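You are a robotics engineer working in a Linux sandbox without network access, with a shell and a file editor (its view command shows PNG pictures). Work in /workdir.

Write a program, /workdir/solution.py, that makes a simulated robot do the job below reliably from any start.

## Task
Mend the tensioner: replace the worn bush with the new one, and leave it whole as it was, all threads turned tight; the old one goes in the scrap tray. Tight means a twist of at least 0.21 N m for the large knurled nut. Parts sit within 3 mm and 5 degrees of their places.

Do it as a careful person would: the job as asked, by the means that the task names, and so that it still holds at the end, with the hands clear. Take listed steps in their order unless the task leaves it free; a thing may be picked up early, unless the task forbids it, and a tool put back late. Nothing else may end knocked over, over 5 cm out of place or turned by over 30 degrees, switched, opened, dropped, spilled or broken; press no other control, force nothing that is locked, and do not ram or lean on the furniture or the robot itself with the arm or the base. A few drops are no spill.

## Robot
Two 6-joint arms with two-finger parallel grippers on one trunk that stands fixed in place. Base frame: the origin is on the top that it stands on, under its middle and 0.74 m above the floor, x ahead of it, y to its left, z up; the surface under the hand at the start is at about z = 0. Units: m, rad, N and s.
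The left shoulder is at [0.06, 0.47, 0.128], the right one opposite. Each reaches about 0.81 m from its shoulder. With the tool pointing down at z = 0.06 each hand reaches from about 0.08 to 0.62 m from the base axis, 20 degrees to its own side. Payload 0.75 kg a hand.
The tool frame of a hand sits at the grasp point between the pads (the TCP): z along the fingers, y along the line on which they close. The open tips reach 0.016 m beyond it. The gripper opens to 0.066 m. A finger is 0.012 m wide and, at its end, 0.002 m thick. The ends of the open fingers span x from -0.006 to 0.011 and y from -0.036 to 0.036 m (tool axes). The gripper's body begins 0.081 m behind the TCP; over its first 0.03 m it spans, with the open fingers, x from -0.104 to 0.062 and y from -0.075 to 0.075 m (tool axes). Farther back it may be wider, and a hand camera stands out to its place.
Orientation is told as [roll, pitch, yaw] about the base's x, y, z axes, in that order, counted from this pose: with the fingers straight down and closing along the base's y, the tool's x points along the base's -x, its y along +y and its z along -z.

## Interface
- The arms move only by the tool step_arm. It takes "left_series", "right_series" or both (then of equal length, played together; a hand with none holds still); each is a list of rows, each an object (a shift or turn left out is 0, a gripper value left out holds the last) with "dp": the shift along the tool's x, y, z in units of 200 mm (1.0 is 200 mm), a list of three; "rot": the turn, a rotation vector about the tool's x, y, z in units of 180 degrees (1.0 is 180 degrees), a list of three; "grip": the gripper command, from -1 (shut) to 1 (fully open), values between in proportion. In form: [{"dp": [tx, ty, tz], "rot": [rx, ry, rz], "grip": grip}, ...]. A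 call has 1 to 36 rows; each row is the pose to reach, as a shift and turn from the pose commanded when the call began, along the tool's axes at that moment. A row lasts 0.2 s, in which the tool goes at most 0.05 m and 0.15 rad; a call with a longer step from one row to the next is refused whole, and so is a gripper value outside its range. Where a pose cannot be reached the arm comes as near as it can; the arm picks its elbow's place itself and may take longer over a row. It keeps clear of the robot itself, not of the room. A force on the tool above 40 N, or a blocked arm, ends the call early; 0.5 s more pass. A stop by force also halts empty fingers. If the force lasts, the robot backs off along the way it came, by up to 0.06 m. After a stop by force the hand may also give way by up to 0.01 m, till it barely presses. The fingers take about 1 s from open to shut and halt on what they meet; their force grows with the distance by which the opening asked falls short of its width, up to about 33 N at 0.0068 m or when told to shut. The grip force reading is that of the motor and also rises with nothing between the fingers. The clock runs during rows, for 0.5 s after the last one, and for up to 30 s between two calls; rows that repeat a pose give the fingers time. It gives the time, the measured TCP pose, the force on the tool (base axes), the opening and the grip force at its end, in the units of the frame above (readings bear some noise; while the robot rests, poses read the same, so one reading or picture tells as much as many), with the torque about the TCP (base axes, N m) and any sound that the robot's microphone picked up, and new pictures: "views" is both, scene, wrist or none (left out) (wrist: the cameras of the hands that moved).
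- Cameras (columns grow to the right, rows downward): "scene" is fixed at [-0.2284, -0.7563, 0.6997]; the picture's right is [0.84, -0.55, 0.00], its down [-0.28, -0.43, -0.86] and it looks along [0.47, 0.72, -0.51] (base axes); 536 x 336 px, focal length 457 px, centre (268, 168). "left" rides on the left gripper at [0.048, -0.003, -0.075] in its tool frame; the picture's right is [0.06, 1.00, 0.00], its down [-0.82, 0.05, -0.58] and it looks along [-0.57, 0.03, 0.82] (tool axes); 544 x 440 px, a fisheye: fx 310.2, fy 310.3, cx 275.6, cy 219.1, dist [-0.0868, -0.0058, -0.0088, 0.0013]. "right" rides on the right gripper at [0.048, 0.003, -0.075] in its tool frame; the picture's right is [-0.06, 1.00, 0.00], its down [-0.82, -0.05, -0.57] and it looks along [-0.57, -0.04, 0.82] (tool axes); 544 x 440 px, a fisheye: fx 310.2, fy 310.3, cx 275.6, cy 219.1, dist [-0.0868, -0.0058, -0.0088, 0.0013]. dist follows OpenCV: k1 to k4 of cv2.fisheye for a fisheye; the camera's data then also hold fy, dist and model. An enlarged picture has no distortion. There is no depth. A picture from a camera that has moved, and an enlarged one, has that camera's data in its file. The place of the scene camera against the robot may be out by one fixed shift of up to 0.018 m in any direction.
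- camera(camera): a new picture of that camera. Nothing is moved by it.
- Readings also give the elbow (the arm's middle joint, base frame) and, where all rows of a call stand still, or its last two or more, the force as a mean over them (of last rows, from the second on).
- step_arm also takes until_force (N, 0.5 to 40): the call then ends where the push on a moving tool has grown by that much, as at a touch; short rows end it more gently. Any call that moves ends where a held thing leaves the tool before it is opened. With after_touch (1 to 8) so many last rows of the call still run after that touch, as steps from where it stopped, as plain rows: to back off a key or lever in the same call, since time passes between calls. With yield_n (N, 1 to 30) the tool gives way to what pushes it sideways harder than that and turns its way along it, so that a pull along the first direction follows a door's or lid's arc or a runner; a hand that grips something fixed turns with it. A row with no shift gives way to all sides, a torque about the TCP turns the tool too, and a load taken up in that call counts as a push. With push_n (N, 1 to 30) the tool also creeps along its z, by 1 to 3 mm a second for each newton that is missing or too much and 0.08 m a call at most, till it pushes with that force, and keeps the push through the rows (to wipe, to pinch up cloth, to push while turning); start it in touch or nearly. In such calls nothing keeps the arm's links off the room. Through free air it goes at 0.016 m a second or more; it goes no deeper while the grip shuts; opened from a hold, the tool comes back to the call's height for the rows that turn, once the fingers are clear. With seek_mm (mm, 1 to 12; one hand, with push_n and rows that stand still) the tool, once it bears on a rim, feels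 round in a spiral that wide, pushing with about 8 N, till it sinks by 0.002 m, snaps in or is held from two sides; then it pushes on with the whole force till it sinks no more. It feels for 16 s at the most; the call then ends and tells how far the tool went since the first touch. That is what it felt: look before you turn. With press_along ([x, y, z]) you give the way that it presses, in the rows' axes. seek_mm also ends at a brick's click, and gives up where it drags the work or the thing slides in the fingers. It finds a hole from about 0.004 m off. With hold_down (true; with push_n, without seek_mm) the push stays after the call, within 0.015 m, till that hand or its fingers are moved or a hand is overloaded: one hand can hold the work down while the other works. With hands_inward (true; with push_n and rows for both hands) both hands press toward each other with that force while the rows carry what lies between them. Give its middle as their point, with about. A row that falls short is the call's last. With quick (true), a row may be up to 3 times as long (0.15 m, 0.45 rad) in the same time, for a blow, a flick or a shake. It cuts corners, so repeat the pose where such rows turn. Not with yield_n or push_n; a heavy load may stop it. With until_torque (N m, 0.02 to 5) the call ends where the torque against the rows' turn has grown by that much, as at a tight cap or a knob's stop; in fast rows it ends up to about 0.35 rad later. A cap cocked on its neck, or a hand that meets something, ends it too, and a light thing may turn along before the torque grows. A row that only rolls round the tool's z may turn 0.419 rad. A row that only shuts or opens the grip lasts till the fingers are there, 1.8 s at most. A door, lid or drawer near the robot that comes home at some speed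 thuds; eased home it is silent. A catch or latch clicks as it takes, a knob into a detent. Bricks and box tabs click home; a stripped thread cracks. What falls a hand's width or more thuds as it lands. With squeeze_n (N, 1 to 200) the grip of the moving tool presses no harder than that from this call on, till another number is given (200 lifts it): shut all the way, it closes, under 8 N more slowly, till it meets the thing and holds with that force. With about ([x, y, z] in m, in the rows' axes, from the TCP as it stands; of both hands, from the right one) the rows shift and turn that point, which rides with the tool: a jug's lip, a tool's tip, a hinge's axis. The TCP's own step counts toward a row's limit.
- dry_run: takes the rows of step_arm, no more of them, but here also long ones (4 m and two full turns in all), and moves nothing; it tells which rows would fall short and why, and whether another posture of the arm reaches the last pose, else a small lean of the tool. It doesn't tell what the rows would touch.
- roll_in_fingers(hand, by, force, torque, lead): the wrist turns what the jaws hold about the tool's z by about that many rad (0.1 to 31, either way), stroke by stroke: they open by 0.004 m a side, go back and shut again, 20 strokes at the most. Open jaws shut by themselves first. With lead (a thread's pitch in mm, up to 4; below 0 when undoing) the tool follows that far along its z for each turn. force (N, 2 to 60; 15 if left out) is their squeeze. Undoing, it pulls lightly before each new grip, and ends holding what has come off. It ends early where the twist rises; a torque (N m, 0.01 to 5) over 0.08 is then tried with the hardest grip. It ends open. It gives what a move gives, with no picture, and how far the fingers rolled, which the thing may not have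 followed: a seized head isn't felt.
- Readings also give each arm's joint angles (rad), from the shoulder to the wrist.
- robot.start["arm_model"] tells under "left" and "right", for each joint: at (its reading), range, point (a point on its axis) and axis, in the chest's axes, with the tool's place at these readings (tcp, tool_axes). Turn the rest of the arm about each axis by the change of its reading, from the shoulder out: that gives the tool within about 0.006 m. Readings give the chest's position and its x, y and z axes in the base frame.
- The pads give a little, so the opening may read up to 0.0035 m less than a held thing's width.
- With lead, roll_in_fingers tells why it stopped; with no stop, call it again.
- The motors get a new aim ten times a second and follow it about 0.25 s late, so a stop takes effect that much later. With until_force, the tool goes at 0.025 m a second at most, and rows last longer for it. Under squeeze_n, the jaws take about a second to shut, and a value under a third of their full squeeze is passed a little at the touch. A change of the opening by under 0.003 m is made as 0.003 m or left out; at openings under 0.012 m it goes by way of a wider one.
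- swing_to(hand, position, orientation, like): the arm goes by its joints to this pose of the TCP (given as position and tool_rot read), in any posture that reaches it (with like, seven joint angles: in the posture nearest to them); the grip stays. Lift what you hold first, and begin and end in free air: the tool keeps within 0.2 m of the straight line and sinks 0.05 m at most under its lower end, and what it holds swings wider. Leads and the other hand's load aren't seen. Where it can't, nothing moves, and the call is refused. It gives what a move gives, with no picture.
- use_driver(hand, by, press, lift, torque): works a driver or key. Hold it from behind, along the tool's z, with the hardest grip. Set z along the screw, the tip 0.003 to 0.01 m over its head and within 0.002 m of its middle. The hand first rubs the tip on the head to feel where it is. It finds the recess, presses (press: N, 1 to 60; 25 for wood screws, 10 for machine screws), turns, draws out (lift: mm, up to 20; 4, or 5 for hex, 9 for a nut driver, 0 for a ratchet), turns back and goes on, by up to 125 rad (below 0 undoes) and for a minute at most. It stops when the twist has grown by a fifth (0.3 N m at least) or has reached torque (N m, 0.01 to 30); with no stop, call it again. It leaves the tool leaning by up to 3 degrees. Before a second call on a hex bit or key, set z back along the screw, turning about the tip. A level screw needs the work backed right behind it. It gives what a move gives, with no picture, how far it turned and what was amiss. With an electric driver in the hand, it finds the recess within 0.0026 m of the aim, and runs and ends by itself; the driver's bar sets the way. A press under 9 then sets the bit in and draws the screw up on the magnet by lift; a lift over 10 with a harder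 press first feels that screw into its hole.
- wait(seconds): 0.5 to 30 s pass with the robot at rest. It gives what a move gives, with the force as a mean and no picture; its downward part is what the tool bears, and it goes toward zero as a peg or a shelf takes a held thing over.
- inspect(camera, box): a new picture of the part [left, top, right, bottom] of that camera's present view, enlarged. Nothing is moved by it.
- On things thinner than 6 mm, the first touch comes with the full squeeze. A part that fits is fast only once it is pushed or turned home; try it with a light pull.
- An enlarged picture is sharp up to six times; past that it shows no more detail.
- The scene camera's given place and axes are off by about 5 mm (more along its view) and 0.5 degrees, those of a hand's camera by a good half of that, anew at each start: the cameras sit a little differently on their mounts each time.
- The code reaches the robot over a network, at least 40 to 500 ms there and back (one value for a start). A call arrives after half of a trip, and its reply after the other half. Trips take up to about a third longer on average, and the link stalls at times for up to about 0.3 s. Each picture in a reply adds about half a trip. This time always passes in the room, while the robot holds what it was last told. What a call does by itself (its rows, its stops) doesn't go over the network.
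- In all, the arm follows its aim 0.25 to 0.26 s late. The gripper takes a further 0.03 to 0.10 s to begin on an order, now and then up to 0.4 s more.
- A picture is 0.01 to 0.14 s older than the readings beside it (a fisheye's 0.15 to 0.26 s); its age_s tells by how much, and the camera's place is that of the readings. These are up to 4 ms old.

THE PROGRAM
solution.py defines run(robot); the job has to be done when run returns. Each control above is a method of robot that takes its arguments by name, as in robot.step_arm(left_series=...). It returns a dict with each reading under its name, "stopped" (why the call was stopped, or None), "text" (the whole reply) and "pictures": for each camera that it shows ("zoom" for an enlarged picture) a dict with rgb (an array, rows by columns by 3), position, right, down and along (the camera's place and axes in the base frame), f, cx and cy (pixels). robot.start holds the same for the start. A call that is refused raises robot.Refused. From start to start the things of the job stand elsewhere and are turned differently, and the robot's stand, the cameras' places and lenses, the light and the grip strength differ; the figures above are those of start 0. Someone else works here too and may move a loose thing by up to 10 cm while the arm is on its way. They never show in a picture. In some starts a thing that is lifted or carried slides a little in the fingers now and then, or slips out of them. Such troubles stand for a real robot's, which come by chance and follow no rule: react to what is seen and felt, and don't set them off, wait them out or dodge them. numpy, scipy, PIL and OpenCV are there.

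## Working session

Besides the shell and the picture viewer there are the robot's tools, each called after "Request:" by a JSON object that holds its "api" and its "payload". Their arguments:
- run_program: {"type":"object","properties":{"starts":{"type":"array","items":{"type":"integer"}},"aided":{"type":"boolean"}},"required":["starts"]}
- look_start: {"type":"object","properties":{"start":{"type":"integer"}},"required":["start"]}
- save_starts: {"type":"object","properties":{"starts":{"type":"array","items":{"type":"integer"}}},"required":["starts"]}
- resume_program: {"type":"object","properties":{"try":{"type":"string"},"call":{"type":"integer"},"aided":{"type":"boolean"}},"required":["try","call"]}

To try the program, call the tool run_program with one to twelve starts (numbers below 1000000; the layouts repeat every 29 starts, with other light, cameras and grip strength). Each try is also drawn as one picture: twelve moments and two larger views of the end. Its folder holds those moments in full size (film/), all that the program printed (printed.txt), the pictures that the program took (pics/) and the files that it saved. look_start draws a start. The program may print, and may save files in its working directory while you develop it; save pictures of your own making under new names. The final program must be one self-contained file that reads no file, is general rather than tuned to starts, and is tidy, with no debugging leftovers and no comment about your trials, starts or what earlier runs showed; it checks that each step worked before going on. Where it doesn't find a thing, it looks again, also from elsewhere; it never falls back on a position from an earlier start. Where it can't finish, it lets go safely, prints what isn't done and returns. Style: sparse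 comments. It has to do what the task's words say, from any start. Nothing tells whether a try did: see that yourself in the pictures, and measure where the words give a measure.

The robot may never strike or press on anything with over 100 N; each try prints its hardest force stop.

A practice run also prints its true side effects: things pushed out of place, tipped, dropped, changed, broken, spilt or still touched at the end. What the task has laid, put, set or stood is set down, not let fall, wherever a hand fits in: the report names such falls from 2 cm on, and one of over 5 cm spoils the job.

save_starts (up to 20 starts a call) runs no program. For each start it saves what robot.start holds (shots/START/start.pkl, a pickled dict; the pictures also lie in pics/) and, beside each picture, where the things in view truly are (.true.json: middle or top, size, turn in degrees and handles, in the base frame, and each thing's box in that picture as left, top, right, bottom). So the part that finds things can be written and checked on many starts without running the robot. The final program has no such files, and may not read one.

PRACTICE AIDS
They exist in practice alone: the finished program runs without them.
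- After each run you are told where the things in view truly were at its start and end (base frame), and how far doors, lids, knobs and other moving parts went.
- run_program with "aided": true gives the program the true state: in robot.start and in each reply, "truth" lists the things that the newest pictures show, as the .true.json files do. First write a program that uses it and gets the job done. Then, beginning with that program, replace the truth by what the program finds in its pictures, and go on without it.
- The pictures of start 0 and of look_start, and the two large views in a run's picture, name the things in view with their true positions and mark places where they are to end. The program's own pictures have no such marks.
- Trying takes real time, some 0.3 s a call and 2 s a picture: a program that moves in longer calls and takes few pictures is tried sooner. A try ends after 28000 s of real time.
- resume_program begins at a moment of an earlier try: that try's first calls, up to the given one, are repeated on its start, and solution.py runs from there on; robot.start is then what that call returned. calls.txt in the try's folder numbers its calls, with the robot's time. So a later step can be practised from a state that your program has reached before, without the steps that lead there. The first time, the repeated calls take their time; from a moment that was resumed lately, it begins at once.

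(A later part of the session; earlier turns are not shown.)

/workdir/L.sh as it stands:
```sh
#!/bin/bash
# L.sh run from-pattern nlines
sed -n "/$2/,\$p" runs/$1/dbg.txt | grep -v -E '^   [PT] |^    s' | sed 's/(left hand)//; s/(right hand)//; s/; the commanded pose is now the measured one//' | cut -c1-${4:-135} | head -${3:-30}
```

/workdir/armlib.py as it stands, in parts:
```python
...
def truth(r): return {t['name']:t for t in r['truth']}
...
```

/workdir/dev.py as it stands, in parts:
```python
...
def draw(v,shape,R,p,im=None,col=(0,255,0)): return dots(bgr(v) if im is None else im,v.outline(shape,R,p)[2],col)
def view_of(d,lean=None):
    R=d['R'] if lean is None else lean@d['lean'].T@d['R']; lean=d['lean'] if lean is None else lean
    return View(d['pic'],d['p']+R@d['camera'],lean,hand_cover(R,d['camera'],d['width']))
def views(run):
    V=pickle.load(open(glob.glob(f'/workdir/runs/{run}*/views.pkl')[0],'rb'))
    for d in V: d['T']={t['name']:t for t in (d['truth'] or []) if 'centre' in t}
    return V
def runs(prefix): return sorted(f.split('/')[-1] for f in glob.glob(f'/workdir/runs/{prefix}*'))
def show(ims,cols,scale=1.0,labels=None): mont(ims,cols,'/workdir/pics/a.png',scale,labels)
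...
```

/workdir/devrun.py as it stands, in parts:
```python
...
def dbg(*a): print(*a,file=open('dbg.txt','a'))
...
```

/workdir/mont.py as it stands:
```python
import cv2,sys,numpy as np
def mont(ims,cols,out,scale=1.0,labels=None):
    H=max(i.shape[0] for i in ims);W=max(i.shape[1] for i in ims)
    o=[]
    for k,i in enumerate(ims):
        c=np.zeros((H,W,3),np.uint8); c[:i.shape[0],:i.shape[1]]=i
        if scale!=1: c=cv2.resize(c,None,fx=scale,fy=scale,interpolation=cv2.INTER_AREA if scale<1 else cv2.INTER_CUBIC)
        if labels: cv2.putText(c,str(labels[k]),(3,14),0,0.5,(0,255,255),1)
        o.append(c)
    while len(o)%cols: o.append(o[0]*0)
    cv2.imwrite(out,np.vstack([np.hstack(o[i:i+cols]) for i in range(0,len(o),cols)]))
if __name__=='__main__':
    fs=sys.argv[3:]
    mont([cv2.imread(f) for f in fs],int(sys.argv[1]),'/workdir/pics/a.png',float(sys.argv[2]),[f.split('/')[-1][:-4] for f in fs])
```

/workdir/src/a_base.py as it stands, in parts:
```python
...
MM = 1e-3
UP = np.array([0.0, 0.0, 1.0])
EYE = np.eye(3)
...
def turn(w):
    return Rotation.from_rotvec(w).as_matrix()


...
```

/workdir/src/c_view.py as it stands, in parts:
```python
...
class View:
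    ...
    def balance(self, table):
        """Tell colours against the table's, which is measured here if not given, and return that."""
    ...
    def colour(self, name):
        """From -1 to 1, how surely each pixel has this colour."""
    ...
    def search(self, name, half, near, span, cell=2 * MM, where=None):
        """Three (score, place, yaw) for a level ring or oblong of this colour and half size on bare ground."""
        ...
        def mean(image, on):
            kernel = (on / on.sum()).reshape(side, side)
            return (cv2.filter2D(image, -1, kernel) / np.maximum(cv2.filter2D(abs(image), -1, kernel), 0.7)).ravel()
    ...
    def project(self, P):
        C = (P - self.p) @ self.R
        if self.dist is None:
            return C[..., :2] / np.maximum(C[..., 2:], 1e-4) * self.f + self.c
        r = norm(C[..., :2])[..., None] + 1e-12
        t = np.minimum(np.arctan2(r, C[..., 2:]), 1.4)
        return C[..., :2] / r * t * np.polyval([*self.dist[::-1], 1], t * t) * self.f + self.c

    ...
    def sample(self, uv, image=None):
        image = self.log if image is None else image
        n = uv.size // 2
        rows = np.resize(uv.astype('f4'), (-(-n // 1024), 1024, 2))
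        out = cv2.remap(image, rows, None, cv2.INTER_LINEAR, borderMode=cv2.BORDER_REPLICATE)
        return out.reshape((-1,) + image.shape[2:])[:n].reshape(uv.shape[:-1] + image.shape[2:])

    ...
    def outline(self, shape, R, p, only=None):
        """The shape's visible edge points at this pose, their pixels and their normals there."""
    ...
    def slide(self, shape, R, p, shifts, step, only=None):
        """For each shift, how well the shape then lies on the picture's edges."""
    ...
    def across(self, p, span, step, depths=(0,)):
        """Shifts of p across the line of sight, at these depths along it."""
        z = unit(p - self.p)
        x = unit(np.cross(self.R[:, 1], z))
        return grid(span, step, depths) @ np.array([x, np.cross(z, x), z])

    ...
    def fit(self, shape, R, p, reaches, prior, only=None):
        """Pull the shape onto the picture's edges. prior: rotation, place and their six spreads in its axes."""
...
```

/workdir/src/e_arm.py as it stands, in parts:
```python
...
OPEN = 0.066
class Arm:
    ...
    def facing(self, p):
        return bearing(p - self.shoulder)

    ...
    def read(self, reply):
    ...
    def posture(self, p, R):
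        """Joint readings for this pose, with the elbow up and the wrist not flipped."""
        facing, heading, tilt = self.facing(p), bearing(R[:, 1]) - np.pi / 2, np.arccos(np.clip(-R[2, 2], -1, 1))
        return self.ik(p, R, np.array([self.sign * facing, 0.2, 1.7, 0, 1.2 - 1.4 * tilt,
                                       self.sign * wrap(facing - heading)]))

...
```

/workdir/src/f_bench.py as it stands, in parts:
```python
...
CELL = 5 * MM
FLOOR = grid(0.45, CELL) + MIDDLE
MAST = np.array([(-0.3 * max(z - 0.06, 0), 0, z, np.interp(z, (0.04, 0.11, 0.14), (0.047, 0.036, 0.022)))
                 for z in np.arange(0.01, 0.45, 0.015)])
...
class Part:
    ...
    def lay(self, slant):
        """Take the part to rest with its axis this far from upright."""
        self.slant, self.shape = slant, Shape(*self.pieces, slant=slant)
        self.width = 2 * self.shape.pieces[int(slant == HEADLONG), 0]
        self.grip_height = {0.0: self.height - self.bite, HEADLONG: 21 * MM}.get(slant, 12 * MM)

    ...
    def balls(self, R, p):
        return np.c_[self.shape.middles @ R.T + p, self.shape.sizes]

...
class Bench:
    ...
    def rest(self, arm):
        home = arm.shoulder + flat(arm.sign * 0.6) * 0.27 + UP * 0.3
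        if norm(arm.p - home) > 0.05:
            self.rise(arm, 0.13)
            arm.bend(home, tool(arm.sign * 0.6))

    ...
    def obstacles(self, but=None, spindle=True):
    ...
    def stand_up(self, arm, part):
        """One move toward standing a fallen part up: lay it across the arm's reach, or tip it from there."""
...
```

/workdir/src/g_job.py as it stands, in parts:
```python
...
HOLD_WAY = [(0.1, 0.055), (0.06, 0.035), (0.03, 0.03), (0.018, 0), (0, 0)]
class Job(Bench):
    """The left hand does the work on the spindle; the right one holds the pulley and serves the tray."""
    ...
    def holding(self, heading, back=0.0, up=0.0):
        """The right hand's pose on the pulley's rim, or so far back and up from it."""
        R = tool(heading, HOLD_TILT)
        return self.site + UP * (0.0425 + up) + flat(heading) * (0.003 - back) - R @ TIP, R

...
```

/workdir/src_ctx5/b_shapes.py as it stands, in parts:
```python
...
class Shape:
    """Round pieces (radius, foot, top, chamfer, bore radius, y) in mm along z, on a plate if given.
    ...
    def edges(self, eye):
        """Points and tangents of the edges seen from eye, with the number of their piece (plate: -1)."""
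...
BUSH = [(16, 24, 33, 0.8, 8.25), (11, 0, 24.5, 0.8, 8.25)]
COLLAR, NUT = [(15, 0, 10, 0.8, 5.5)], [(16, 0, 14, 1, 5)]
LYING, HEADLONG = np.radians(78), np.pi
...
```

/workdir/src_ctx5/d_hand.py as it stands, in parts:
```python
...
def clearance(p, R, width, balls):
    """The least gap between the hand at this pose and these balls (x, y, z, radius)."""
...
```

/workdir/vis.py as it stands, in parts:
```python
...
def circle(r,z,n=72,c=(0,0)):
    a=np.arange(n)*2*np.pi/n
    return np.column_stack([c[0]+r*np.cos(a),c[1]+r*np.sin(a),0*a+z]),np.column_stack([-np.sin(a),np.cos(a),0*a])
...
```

```bash
cd /workdir
grep STOP -B2 runs/042_start1006/dbg.txt | cut -c1-130; ./L.sh 038_start1009 'FAILED 299' 16; echo; ./L.sh 038_start1008 '===== fit_bush' 14; echo; ./L.sh 038_start1006 '===== scrap' 14
```

```text
    s-4 f-0 [ -0.32  -0.4  -15.22] foot2.0 [ 0.  -1.1  3.7] 0.05
    s-4 f-0 [ -0.3   -0.46 -16.79] foot0.4 [-0.4  4.5 22.3] 0.09
STOP 237 stopped in row 2 (left hand): the force on the tool passed its limit at 42 N (the readings are from after the stop); the 
## FAILED 299 the new bush slipped out of the fingers
  sight v57 new bush False [285.19 -24.12  -0.71]  slant 0 yaw -0 0.30
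  sight v59 new bush True [287.19 -32.12  -0.71] [3.63 9.65 5.88] slant 78 yaw 53 0.53
## found new bush [290.82 -22.47   5.17] 78.0
  sight v60 new bush True [290.82 -22.47  -0.71] [3.33 0.01 6.2 ] slant 78 yaw 53 0.48
 goto True [ 2.21 -0.3   0.62] r #313 t426 p[297.6 -21.2  84.1] w54.0 F[1.3 1.1 4.4] T[-0.28  0.05 -0.03]
  sight v61 new bush True [294.15 -22.46   5.48] [0.43 0.98 1.14] slant 78 yaw 53 0.51
  sight v62 new bush True [294.59 -21.48   6.62] [0.09 0.94 0.03] slant 78 yaw 53 0.54
 goto True [-0.02 -0.89 -2.31] r #318 t433 p[295.9 -19.8  32.3] w54.0 F[-4.7 -7.8 -0.1] T[ 0.16 -0.17  0.02]
 close new bush True r #319 t434 p[296.1 -19.9  32.8] w30.7 F[ -5.4 -10.4   0.5] T[ 0.26 -0.06 -0.03]
 goto True [-0.57 -1.06 -5.45] r #320 t435 p[295.5 -21.   47.3] w30.7 F[ 0.4  2.3 -5.7] T[ 0.16 -0.13  0.02]
  held [ 0.88  0.06 26.62] [-0.12  1.05  0.27] []
  held [ 0.93  0.27 26.82] [-0.17  1.18  0.6 ] []
 goto True [ 0.32 -1.02  2.41] r #334 t452 p[ 190.4 -235.1   78.8] w47.8 F[ 0.4 -0.5 -5.7] T[ 0.23 -0.07 -0.06]
 set [ 0.19 -0.23 -0.  ] r #334 t452 p[ 190.4 -235.1   78.8] w47.8 F[ 0.4 -0.5 -5.7] T[ 0.23 -0.07 -0.06]
  sight v66 new bush True [ 190.95 -233.98    4.33] [-2.43 -5.41  1.06]  0.62

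===== fit_bush call 295 t 387.3
  sight v61 new bush True [72.21  6.83 -0.91] [-3.25  4.24 -0.55] slant 78 yaw -141 0.47
 goto True [ 2.26 -0.88  0.  ] l #299 t395 p[69.7  8.9 76.5] w53.8 F[ 0.1 -0.7  3.7] T[ 0.18 -0.07 -0.06]
  sight v62 new bush True [68.96 11.07 -1.46] [1.07 1.24 0.39] slant 78 yaw -141 0.54
 goto True [ 1.95 -0.7   3.45] l #302 t398 p[70.4 10.3 47.4] w53.8 F[ 0.1 -1.1  3.7] T[ 0.21 -0.04 -0.08]
  sight v63 new bush True [70.03 12.31 -1.07] [ 0.59  0.42 -0.1 ] slant 78 yaw -141 0.54
 goto False [ 1.27 -0.58 19.41] l #306 t402 p[70.3 10.9 46.2] w53.8 F[0.4 0.3 2.5] T[ 0.14 -0.06 -0.12]
## no pick new bush
 goto False [0.56 0.31 6.07] l #309 t405 p[ 70.9  11.2 131.1] w53.8 F[-0.2  0.3  3.7] T[0.2  0.03 0.01]
  sight v64 new bush True [70.62 12.72 -0.91] [-1.52 -1.52 -0.27] slant 78 yaw -141 0.55
 goto True [ 1.54 -1.13  3.36] l #312 t409 p[69.1  8.8 80.2] w53.8 F[ 0.3 -2.2  3.8] T[ 0.19 -0.07 -0.01]
  sight v65 new bush True [69.09 11.21 -1.18] [0.66 0.77 0.01] slant 78 yaw -141 0.55
 goto False [ 0.77 -0.03  9.41] l #316 t413 p[69.  10.7 53.2] w53.8 F[ 0.2 -2.1  3.8] T[ 0.2  -0.06 -0.03]
## no pick new bush

===== scrap_bush call 184 t 287.1
  sight v25 worn bush True [130.84  -5.62  -0.56] [-6.81  2.46  2.12]  0.58
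 goto True [ 0.84 -1.29 -2.03] r #190 t299 p[125.2  -2.5  91. ] w54.0 F[0.8 1.5 3.9] T[-0.25 -0.02  0.03]
  sight v26 worn bush True [124.04  -3.16   1.56] [-0.26 -0.44 -0.04]  0.56
  sight v27 worn bush True [123.77  -3.6    1.52] [ 0.19 -0.13  0.25]  0.58
 close worn bush True r #197 t305 p[123.4  -2.4  41.8] w31.0 F[ 1.5 10.2 -0.7] T[-0.1  -0.01  0.05]
  held [ 1.41 -0.4  39.95] [-0.1  0.5  0. ] []
## DROP worn bush at [ -14.65 -149.2   112.79]
## FAILED 202 the worn bush slipped out of the fingers
  sight v30 worn bush True [175.36 -37.35  -0.56] [14.43  3.19  2.13] slant 78 yaw -1 0.37
## found worn bush [189.79 -34.17   1.57] 78.0
  sight v31 worn bush False [189.79 -34.17  -0.56]  slant 78 yaw -1 0.32
  sight v33 worn bush True [173.39 -36.57  -0.56] [11.35  2.41  2.94] slant 78 yaw -1 0.54
  sight v34 worn bush True [184.74 -34.16   2.37] [0.81 0.37 0.19] slant 78 yaw -1 0.55
```

```bash
cd /workdir; cat > off.py <<'E'
from dev import *
class Fake:
    Refused=Exception
def job(run,n=None):
    f=Fake(); f.start=pickle.load(open(f'runs/{run}/base.pkl','rb')); J=Job(f); St=pickle.load(open(f'runs/{run}/states.pkl','rb'))
    S=pickle.loads(St[max(St) if n is None else n])
    for A,d in zip(J.arms,S['arms']): A.__dict__.update(d); A.held=None
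    for P,d in zip(J.parts,S['parts']): P.__dict__.update(d); P.lay(P.slant)
    J.stack=[J.parts[i] for i in S['stack']]; J.__dict__.update(S['rest']); return J
E
python3 - <<'E'
from off import *
J=job('038_start1010'); print(J.site,J.new.place,J.tray,len(J.clutter))
f=J.right.facing(J.site)
for sw in np.radians(np.arange(20,100,10)):
    g=lambda b:'%4.0f'%(1e3*min(clearance(*J.holding(f+sw,*at),OPEN,b) for at in HOLD_WAY))
    print('%3.0f'%np.degrees(sw),'mast',g(MAST),'new',g(J.new.balls(EYE,J.new.place)),'all',g(J.obstacles(J.new,False)), np.degrees(J.right.posture(*J.holding(f+sw))).round())
E
```

```text
[0.05 0.08 0.  ] [ 0.12 -0.04  0.  ] (array([ 0.1 , -0.18, -0.  ]), np.float64(0.3141592653589793)) 940
 20 mast  -29 new   -4 all  -29 [ 80.  32. 114. -43. -47.  25.]
 30 mast  -20 new  -12 all  -20 [ 76.  34. 109. -61. -52.  34.]
 40 mast  -10 new   -5 all  -10 [ 73.  38. 102. -76. -58.  41.]
 50 mast   -1 new    2 all  -32 [ 71.  42.  93. -87. -65.  47.]
 60 mast    4 new   -1 all  -33 [ 70.  46.  83. -97. -73.  52.]
 70 mast    9 new    2 all  -33 [  69.   52.   71. -104.  -83.   57.]
 80 mast   11 new   16 all  -33 [  70.   59.   56. -109.  -93.   61.]
 90 mast   15 new   34 all  -33 [  71.   70.   34. -111. -104.   69.]
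```

```bash
cd /workdir; ./L.sh 038_start1009 'sight v66' 11 | tail -10; echo; ./L.sh 038_start1006 'sight v34' 12 | tail -11; python3 - <<'E'
from off import *
J=job('038_start1010'); f=J.right.facing(J.site)
for sw in np.radians([30,40,50,60]): print([round(1e3*clearance(*J.holding(f+sw,*at),OPEN,MAST)) for at in HOLD_WAY])
ims=[]
for r in runs('038'):
    J=job(r); im=np.dstack([J.bare*200]*3).astype('u1'); ij=lambda p:(int((p[0]-FLOOR[0,0])/CELL),int((p[1]-FLOOR[0,1])/CELL))
    for b in J.clutter[::5]: im[ij(b)[::-1]]=(0,0,255)
    cv2.circle(im,ij(J.site),4,(0,200,0),-1); cv2.circle(im,ij([0,0]),8,(255,0,0),-1)
    ims.append(cv2.resize(np.ascontiguousarray(im.transpose(1,0,2)[::-1,::-1]),(300,300),interpolation=cv2.INTER_NEAREST))
show(ims,4,1.0,[r[-4:] for r in runs('038')])
E
```

```text
  sight v67 new bush True [ 188.52 -239.39   -0.71] [-0.94 -0.8   6.37]  0.62
  sight v68 new bush True [ 187.58 -240.19    5.66] [ 0.7   0.89 -0.18]  0.58
  sight v69 new bush True [ 188.28 -239.29    5.48] [ 0.37  0.49 -0.32]  0.60
 close new bush True r #346 t462 p[ 186.6 -238.4   32.5] w31.2 F[ 0.6  0.7 11.8] T[-0.23  0.17  0.01]
  held [ 2.56 -0.18 27.63] [ 0.46  0.83 -0.7 ] []
  held [ 2.33 -0.1  27.38] [ 0.51  0.04 -0.92] []
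 set [ 0.19 -0.23 -0.  ] r #360 t476 p[ 189.5 -234.2   77.6] w48.0 F[-1.1  0.7 -7.1] T[ 0.26 -0.06 -0.05]
  sight v73 new bush True [ 189.89 -234.34    4.27] [-0.01 -1.09  1.41]  0.60
  sight v74 new bush True [ 189.88 -235.43   -0.71] [-0.91 -1.03  5.85]  0.60
  sight v75 new bush True [ 188.98 -236.46    5.14] [0.58 1.05 0.01]  0.55

  sight v35 worn bush True [185.55 -33.79   2.56] [ 0.66  0.41 -0.16] slant 78 yaw -1 0.62
 close worn bush False r #220 t341 p[189.3 -33.7  30.1] w34.3 F[0.4 2.6 6.1] T[-0.31 -0.05 -0.05]
## no pick worn bush
 goto True [-0.03  0.32 -3.59] r #223 t345 p[189.4 -33.4 121.4] w54.2 F[-0.3  1.3 -5. ] T[ 0.26 -0.14  0.01]
  sight v36 worn bush True [186.22 -33.38  -0.56] [-1.52 -0.06  2.99] slant 78 yaw -1 0.50
 goto True [ 0.01 -2.32  1.47] r #226 t350 p[186.7 -35.8  81.9] w54.2 F[0.1 0.8 3.9] T[-0.3   0.16 -0.03]
  sight v37 worn bush True [184.69 -33.44   2.43] [0.91 0.31 0.11] slant 78 yaw -1 0.57
  sight v38 worn bush True [185.61 -33.13   2.54] [0.06 0.51 0.02] slant 78 yaw -1 0.63
 close worn bush False r #232 t362 p[187.2 -33.   30.2] w34.3 F[-0.2 -2.6  6. ] T[-0.17 -0.13  0.03]
## no pick worn bush
 goto True [-1.41  0.92 -1.57] r #235 t366 p[185.7 -32.1 123.4] w54.2 F[ 1.4  3.5 -4.4] T[ 0.14 -0.12  0.01]
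[35, 5, -7, -15, -20]
[50, 17, 3, -4, -10]
[65, 29, 14, 4, -1]
[79, 41, 21, 12, 4]
```

View /workdir/pics/a.png

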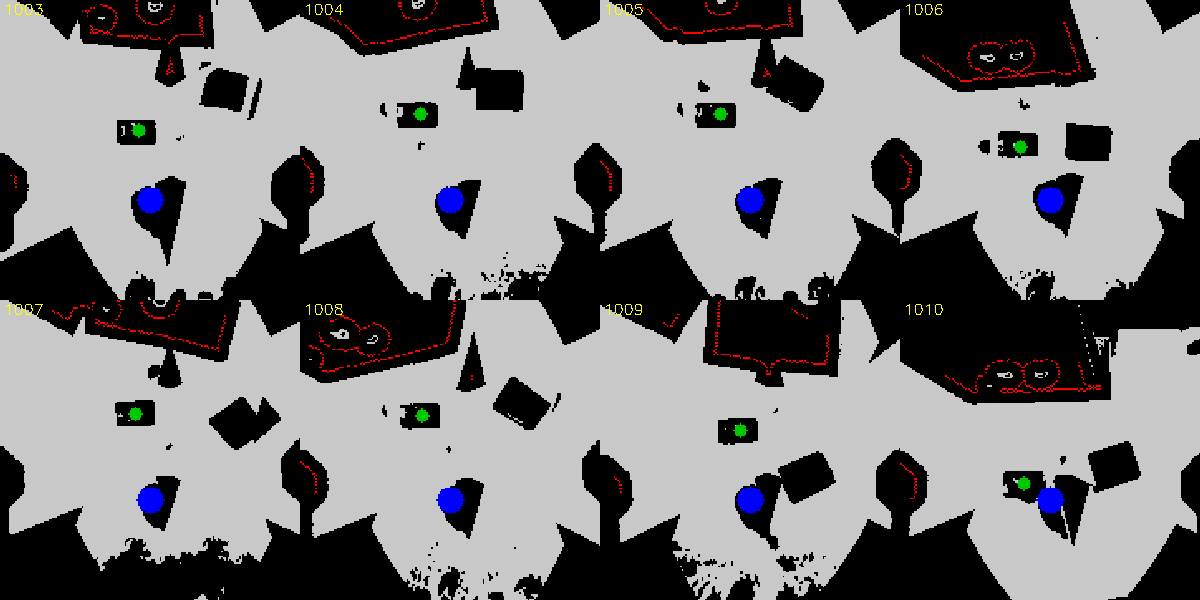

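```bash
cd /workdir
cat > t9.py <<'E'
from off import *
import re
def postures(bush):
    out=[]
    for s in np.radians([0,25,52,78,105,130,155,180] if bush else [0,25,55,90]):
        n=max(1,round(12*np.sin(s)))
        out+=[(s,2*np.pi*k/n) for k in range(n if bush or s<1.5 else n//2)]
    return out
def loose(v,pieces,colour,mid):
    F=[]
    for s,y in postures(pieces is BUSH):
        sh=Shape(*pieces,slant=s); R=turn(UP*y); c=sh.middles.mean(0); p=np.r_[mid[:2],mid[2]+c[2]]-R@c
        D=v.across(p+R@c,0.012,1.5*MM,[-0.003,0.005,-0.011]); sl=v.slide(sh,R,p,D,1.5*MM); p1=p+D[np.argmax(sl)]
        F.append(v.fit(sh,R,p1,[3,2,1.2,0.7],(R,p,[0.015,0.015,0.008,0.25,0.25,0.25]))+(sh,))
    R,p,sc,sh=max(F,key=lambda f:f[2]); c=sh.middles.mean(0); P=v.outline(sh,R,p)[0]
    col=v.sample(v.project((c+0.8*(P-c))@R.T+p),v.colour(colour)).mean() if len(P) else -1
    return R,p,sc,sh,col,len(P)/len(sh.edges(R.T@(v.p-p))[0])
cases=[('1003',[40,44,48,50,59]),('1004',[24,27,33,42]),('1005',[24,28,33,46]),('1009',[57,59]),('1006',[30,31]),('1007',[422]),('1008',[61])]
ims=[];lab=[]
for s,ids in cases:
    r='038_start'+s; V=views(r); t=open(f'runs/{r}/dbg.txt').read(); T={}
    if s=='1003': ids=ids+[int(re.findall(r'sight v(\d+) nut',t)[-1])]
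    for d in V:
        if d['side'] not in T: T[d['side']]=view_of(d).balance(None)
    for i in ids:
        m=re.search(r'sight v%d (\D+?) (True|False) \[(.*?)\]'%i,t); g=np.array(m[3].split(),float)/1e3
        pieces,col={'worn bush':(BUSH,'brown'),'new bush':(BUSH,'brass'),'nut':(NUT,'grey'),'collar':(COLLAR,'grey')}[m[1]]
        v=view_of(V[i]); v.balance(T[V[i]['side']]); top=g+UP*(0.03 if pieces is BUSH else .011); mid=v.p+(top-v.p)*(g[2]+.016-v.p[2])/(top[2]-v.p[2])
        t0=time.time(); R,p,sc,sh,c,vis=loose(v,pieces,col,np.r_[mid[:2],g[2]]); ax=R@sh.R[:,2]
        print(s,i,m[1][:4],'%.2f col%.2f vis%.2f slant%.0f'%(sc,c,vis,np.degrees(np.arccos(ax[2]))),np.round((p+R@sh.middles.mean(0))*1e3),'%.1fs'%(time.time()-t0))
        im=draw(v,sh,R,p,bgr(v,1.5)); h=im.shape[0]; ims.append(cv2.resize(im,(220,220),interpolation=cv2.INTER_AREA)); lab.append('%s/%d %.2f'%(s,i,sc))
show(ims,7,1.0,lab)
E
python3 t9.py; python3 -c "
import pickle,numpy as np
s=pickle.load(open('/workdir/runs/038_start1010/base.pkl','rb')); print(np.degrees(s['arm_model']['right']['range']).round().tolist())"
```

```text
1003 40 worn 0.26 col0.66 vis1.00 slant157 [202. 146.  19.] 1.5s
1003 44 worn 0.40 col0.82 vis1.00 slant143 [204. 152.  18.] 1.6s
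1003 48 worn 0.34 col0.79 vis1.00 slant151 [205. 155.  16.] 1.6s
1003 50 worn 0.56 col0.94 vis1.00 slant138 [-252.   54.   22.] 1.4s
1003 59 worn 0.52 col-0.34 vis1.00 slant83 [-133.    8.   33.] 1.4s
1003 95 nut 0.53 col0.27 vis1.00 slant90 [-44. 125.  21.] 0.6s
1004 24 worn 0.39 col0.50 vis1.00 slant13 [247. 260.  12.] 1.5s
1004 27 worn 0.29 col0.43 vis1.00 slant18 [250. 257.   7.] 1.5s
1004 33 worn 0.51 col0.75 vis1.00 slant23 [251. 263.   4.] 1.6s
1004 42 worn 0.60 col0.74 vis1.00 slant135 [-212.   43.   28.] 1.3s
1005 24 worn 0.32 col0.48 vis1.00 slant178 [291.  59.  12.] 1.5s
1005 28 worn 0.62 col-0.98 vis0.61 slant133 [ 300. -108.   30.] 1.0s
1005 33 worn 0.63 col0.93 vis0.11 slant72 [266. 172.  18.] 1.0s
1005 46 worn 0.56 col0.40 vis1.00 slant39 [-223.   17.   30.] 1.3s
1009 57 new  0.62 col0.88 vis1.00 slant79 [285. -25.  20.] 1.5s
1009 59 new  0.60 col0.96 vis1.00 slant79 [286. -29.  21.] 1.4s
1006 30 worn 0.37 col0.24 vis1.00 slant78 [181. -32.  21.] 1.5s
1006 31 worn 0.44 col-0.35 vis1.00 slant83 [181. -43.   9.] 1.5s
1007 422 nut 0.65 col0.23 vis1.00 slant26 [233. 119.  13.] 0.6s
1008 61 new  0.33 col0.28 vis1.00 slant76 [68. 10. 14.] 1.5s
[[-175.0, 175.0], [-104.0, 70.0], [0.0, 0.0], [2.0, 178.0], [-175.0, 175.0], [-105.0, 126.0], [-175.0, 175.0]]
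```

View /workdir/pics/a.png

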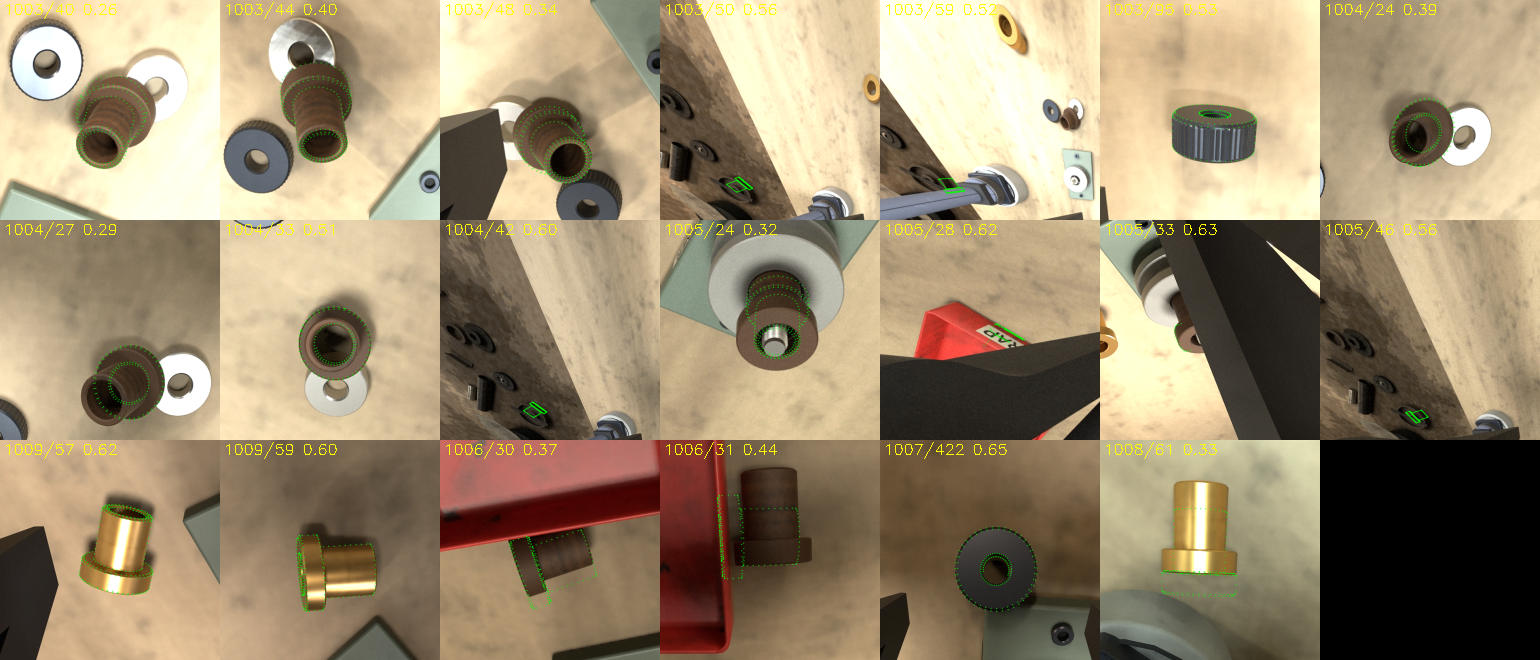

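```bash
cd /workdir; ls; wc -l src/*.py
```

```text
L.sh
an1.py
an10.py
an11.py
an12.py
an2.py
an3.py
an4.py
an5.py
an6.py
an7.py
an8.py
an9.py
armlib.py
dev.py
devlib.py
devrun.py
ed.py
exp.py
exp1.py
exp_drop.py
exp_full.py
explib.py
geo0.py
kin.py
mk.sh
mont.py
off.py
ov.py
pics
plot.py
poses.pkl
runs
shots
solution.py
src
src_ctx5
src_old
start0
t1.py
t2.py
t3.py
t4.py
t5.py
t6.py
t7.py
t8.py
t9.py
tfit.py
tru.py
vis.py
   70 src/a_base.py
   83 src/b_shapes.py
  212 src/c_view.py
   57 src/d_hand.py
  206 src/e_arm.py
  361 src/f_bench.py
  397 src/g_job.py
 1386 total
```

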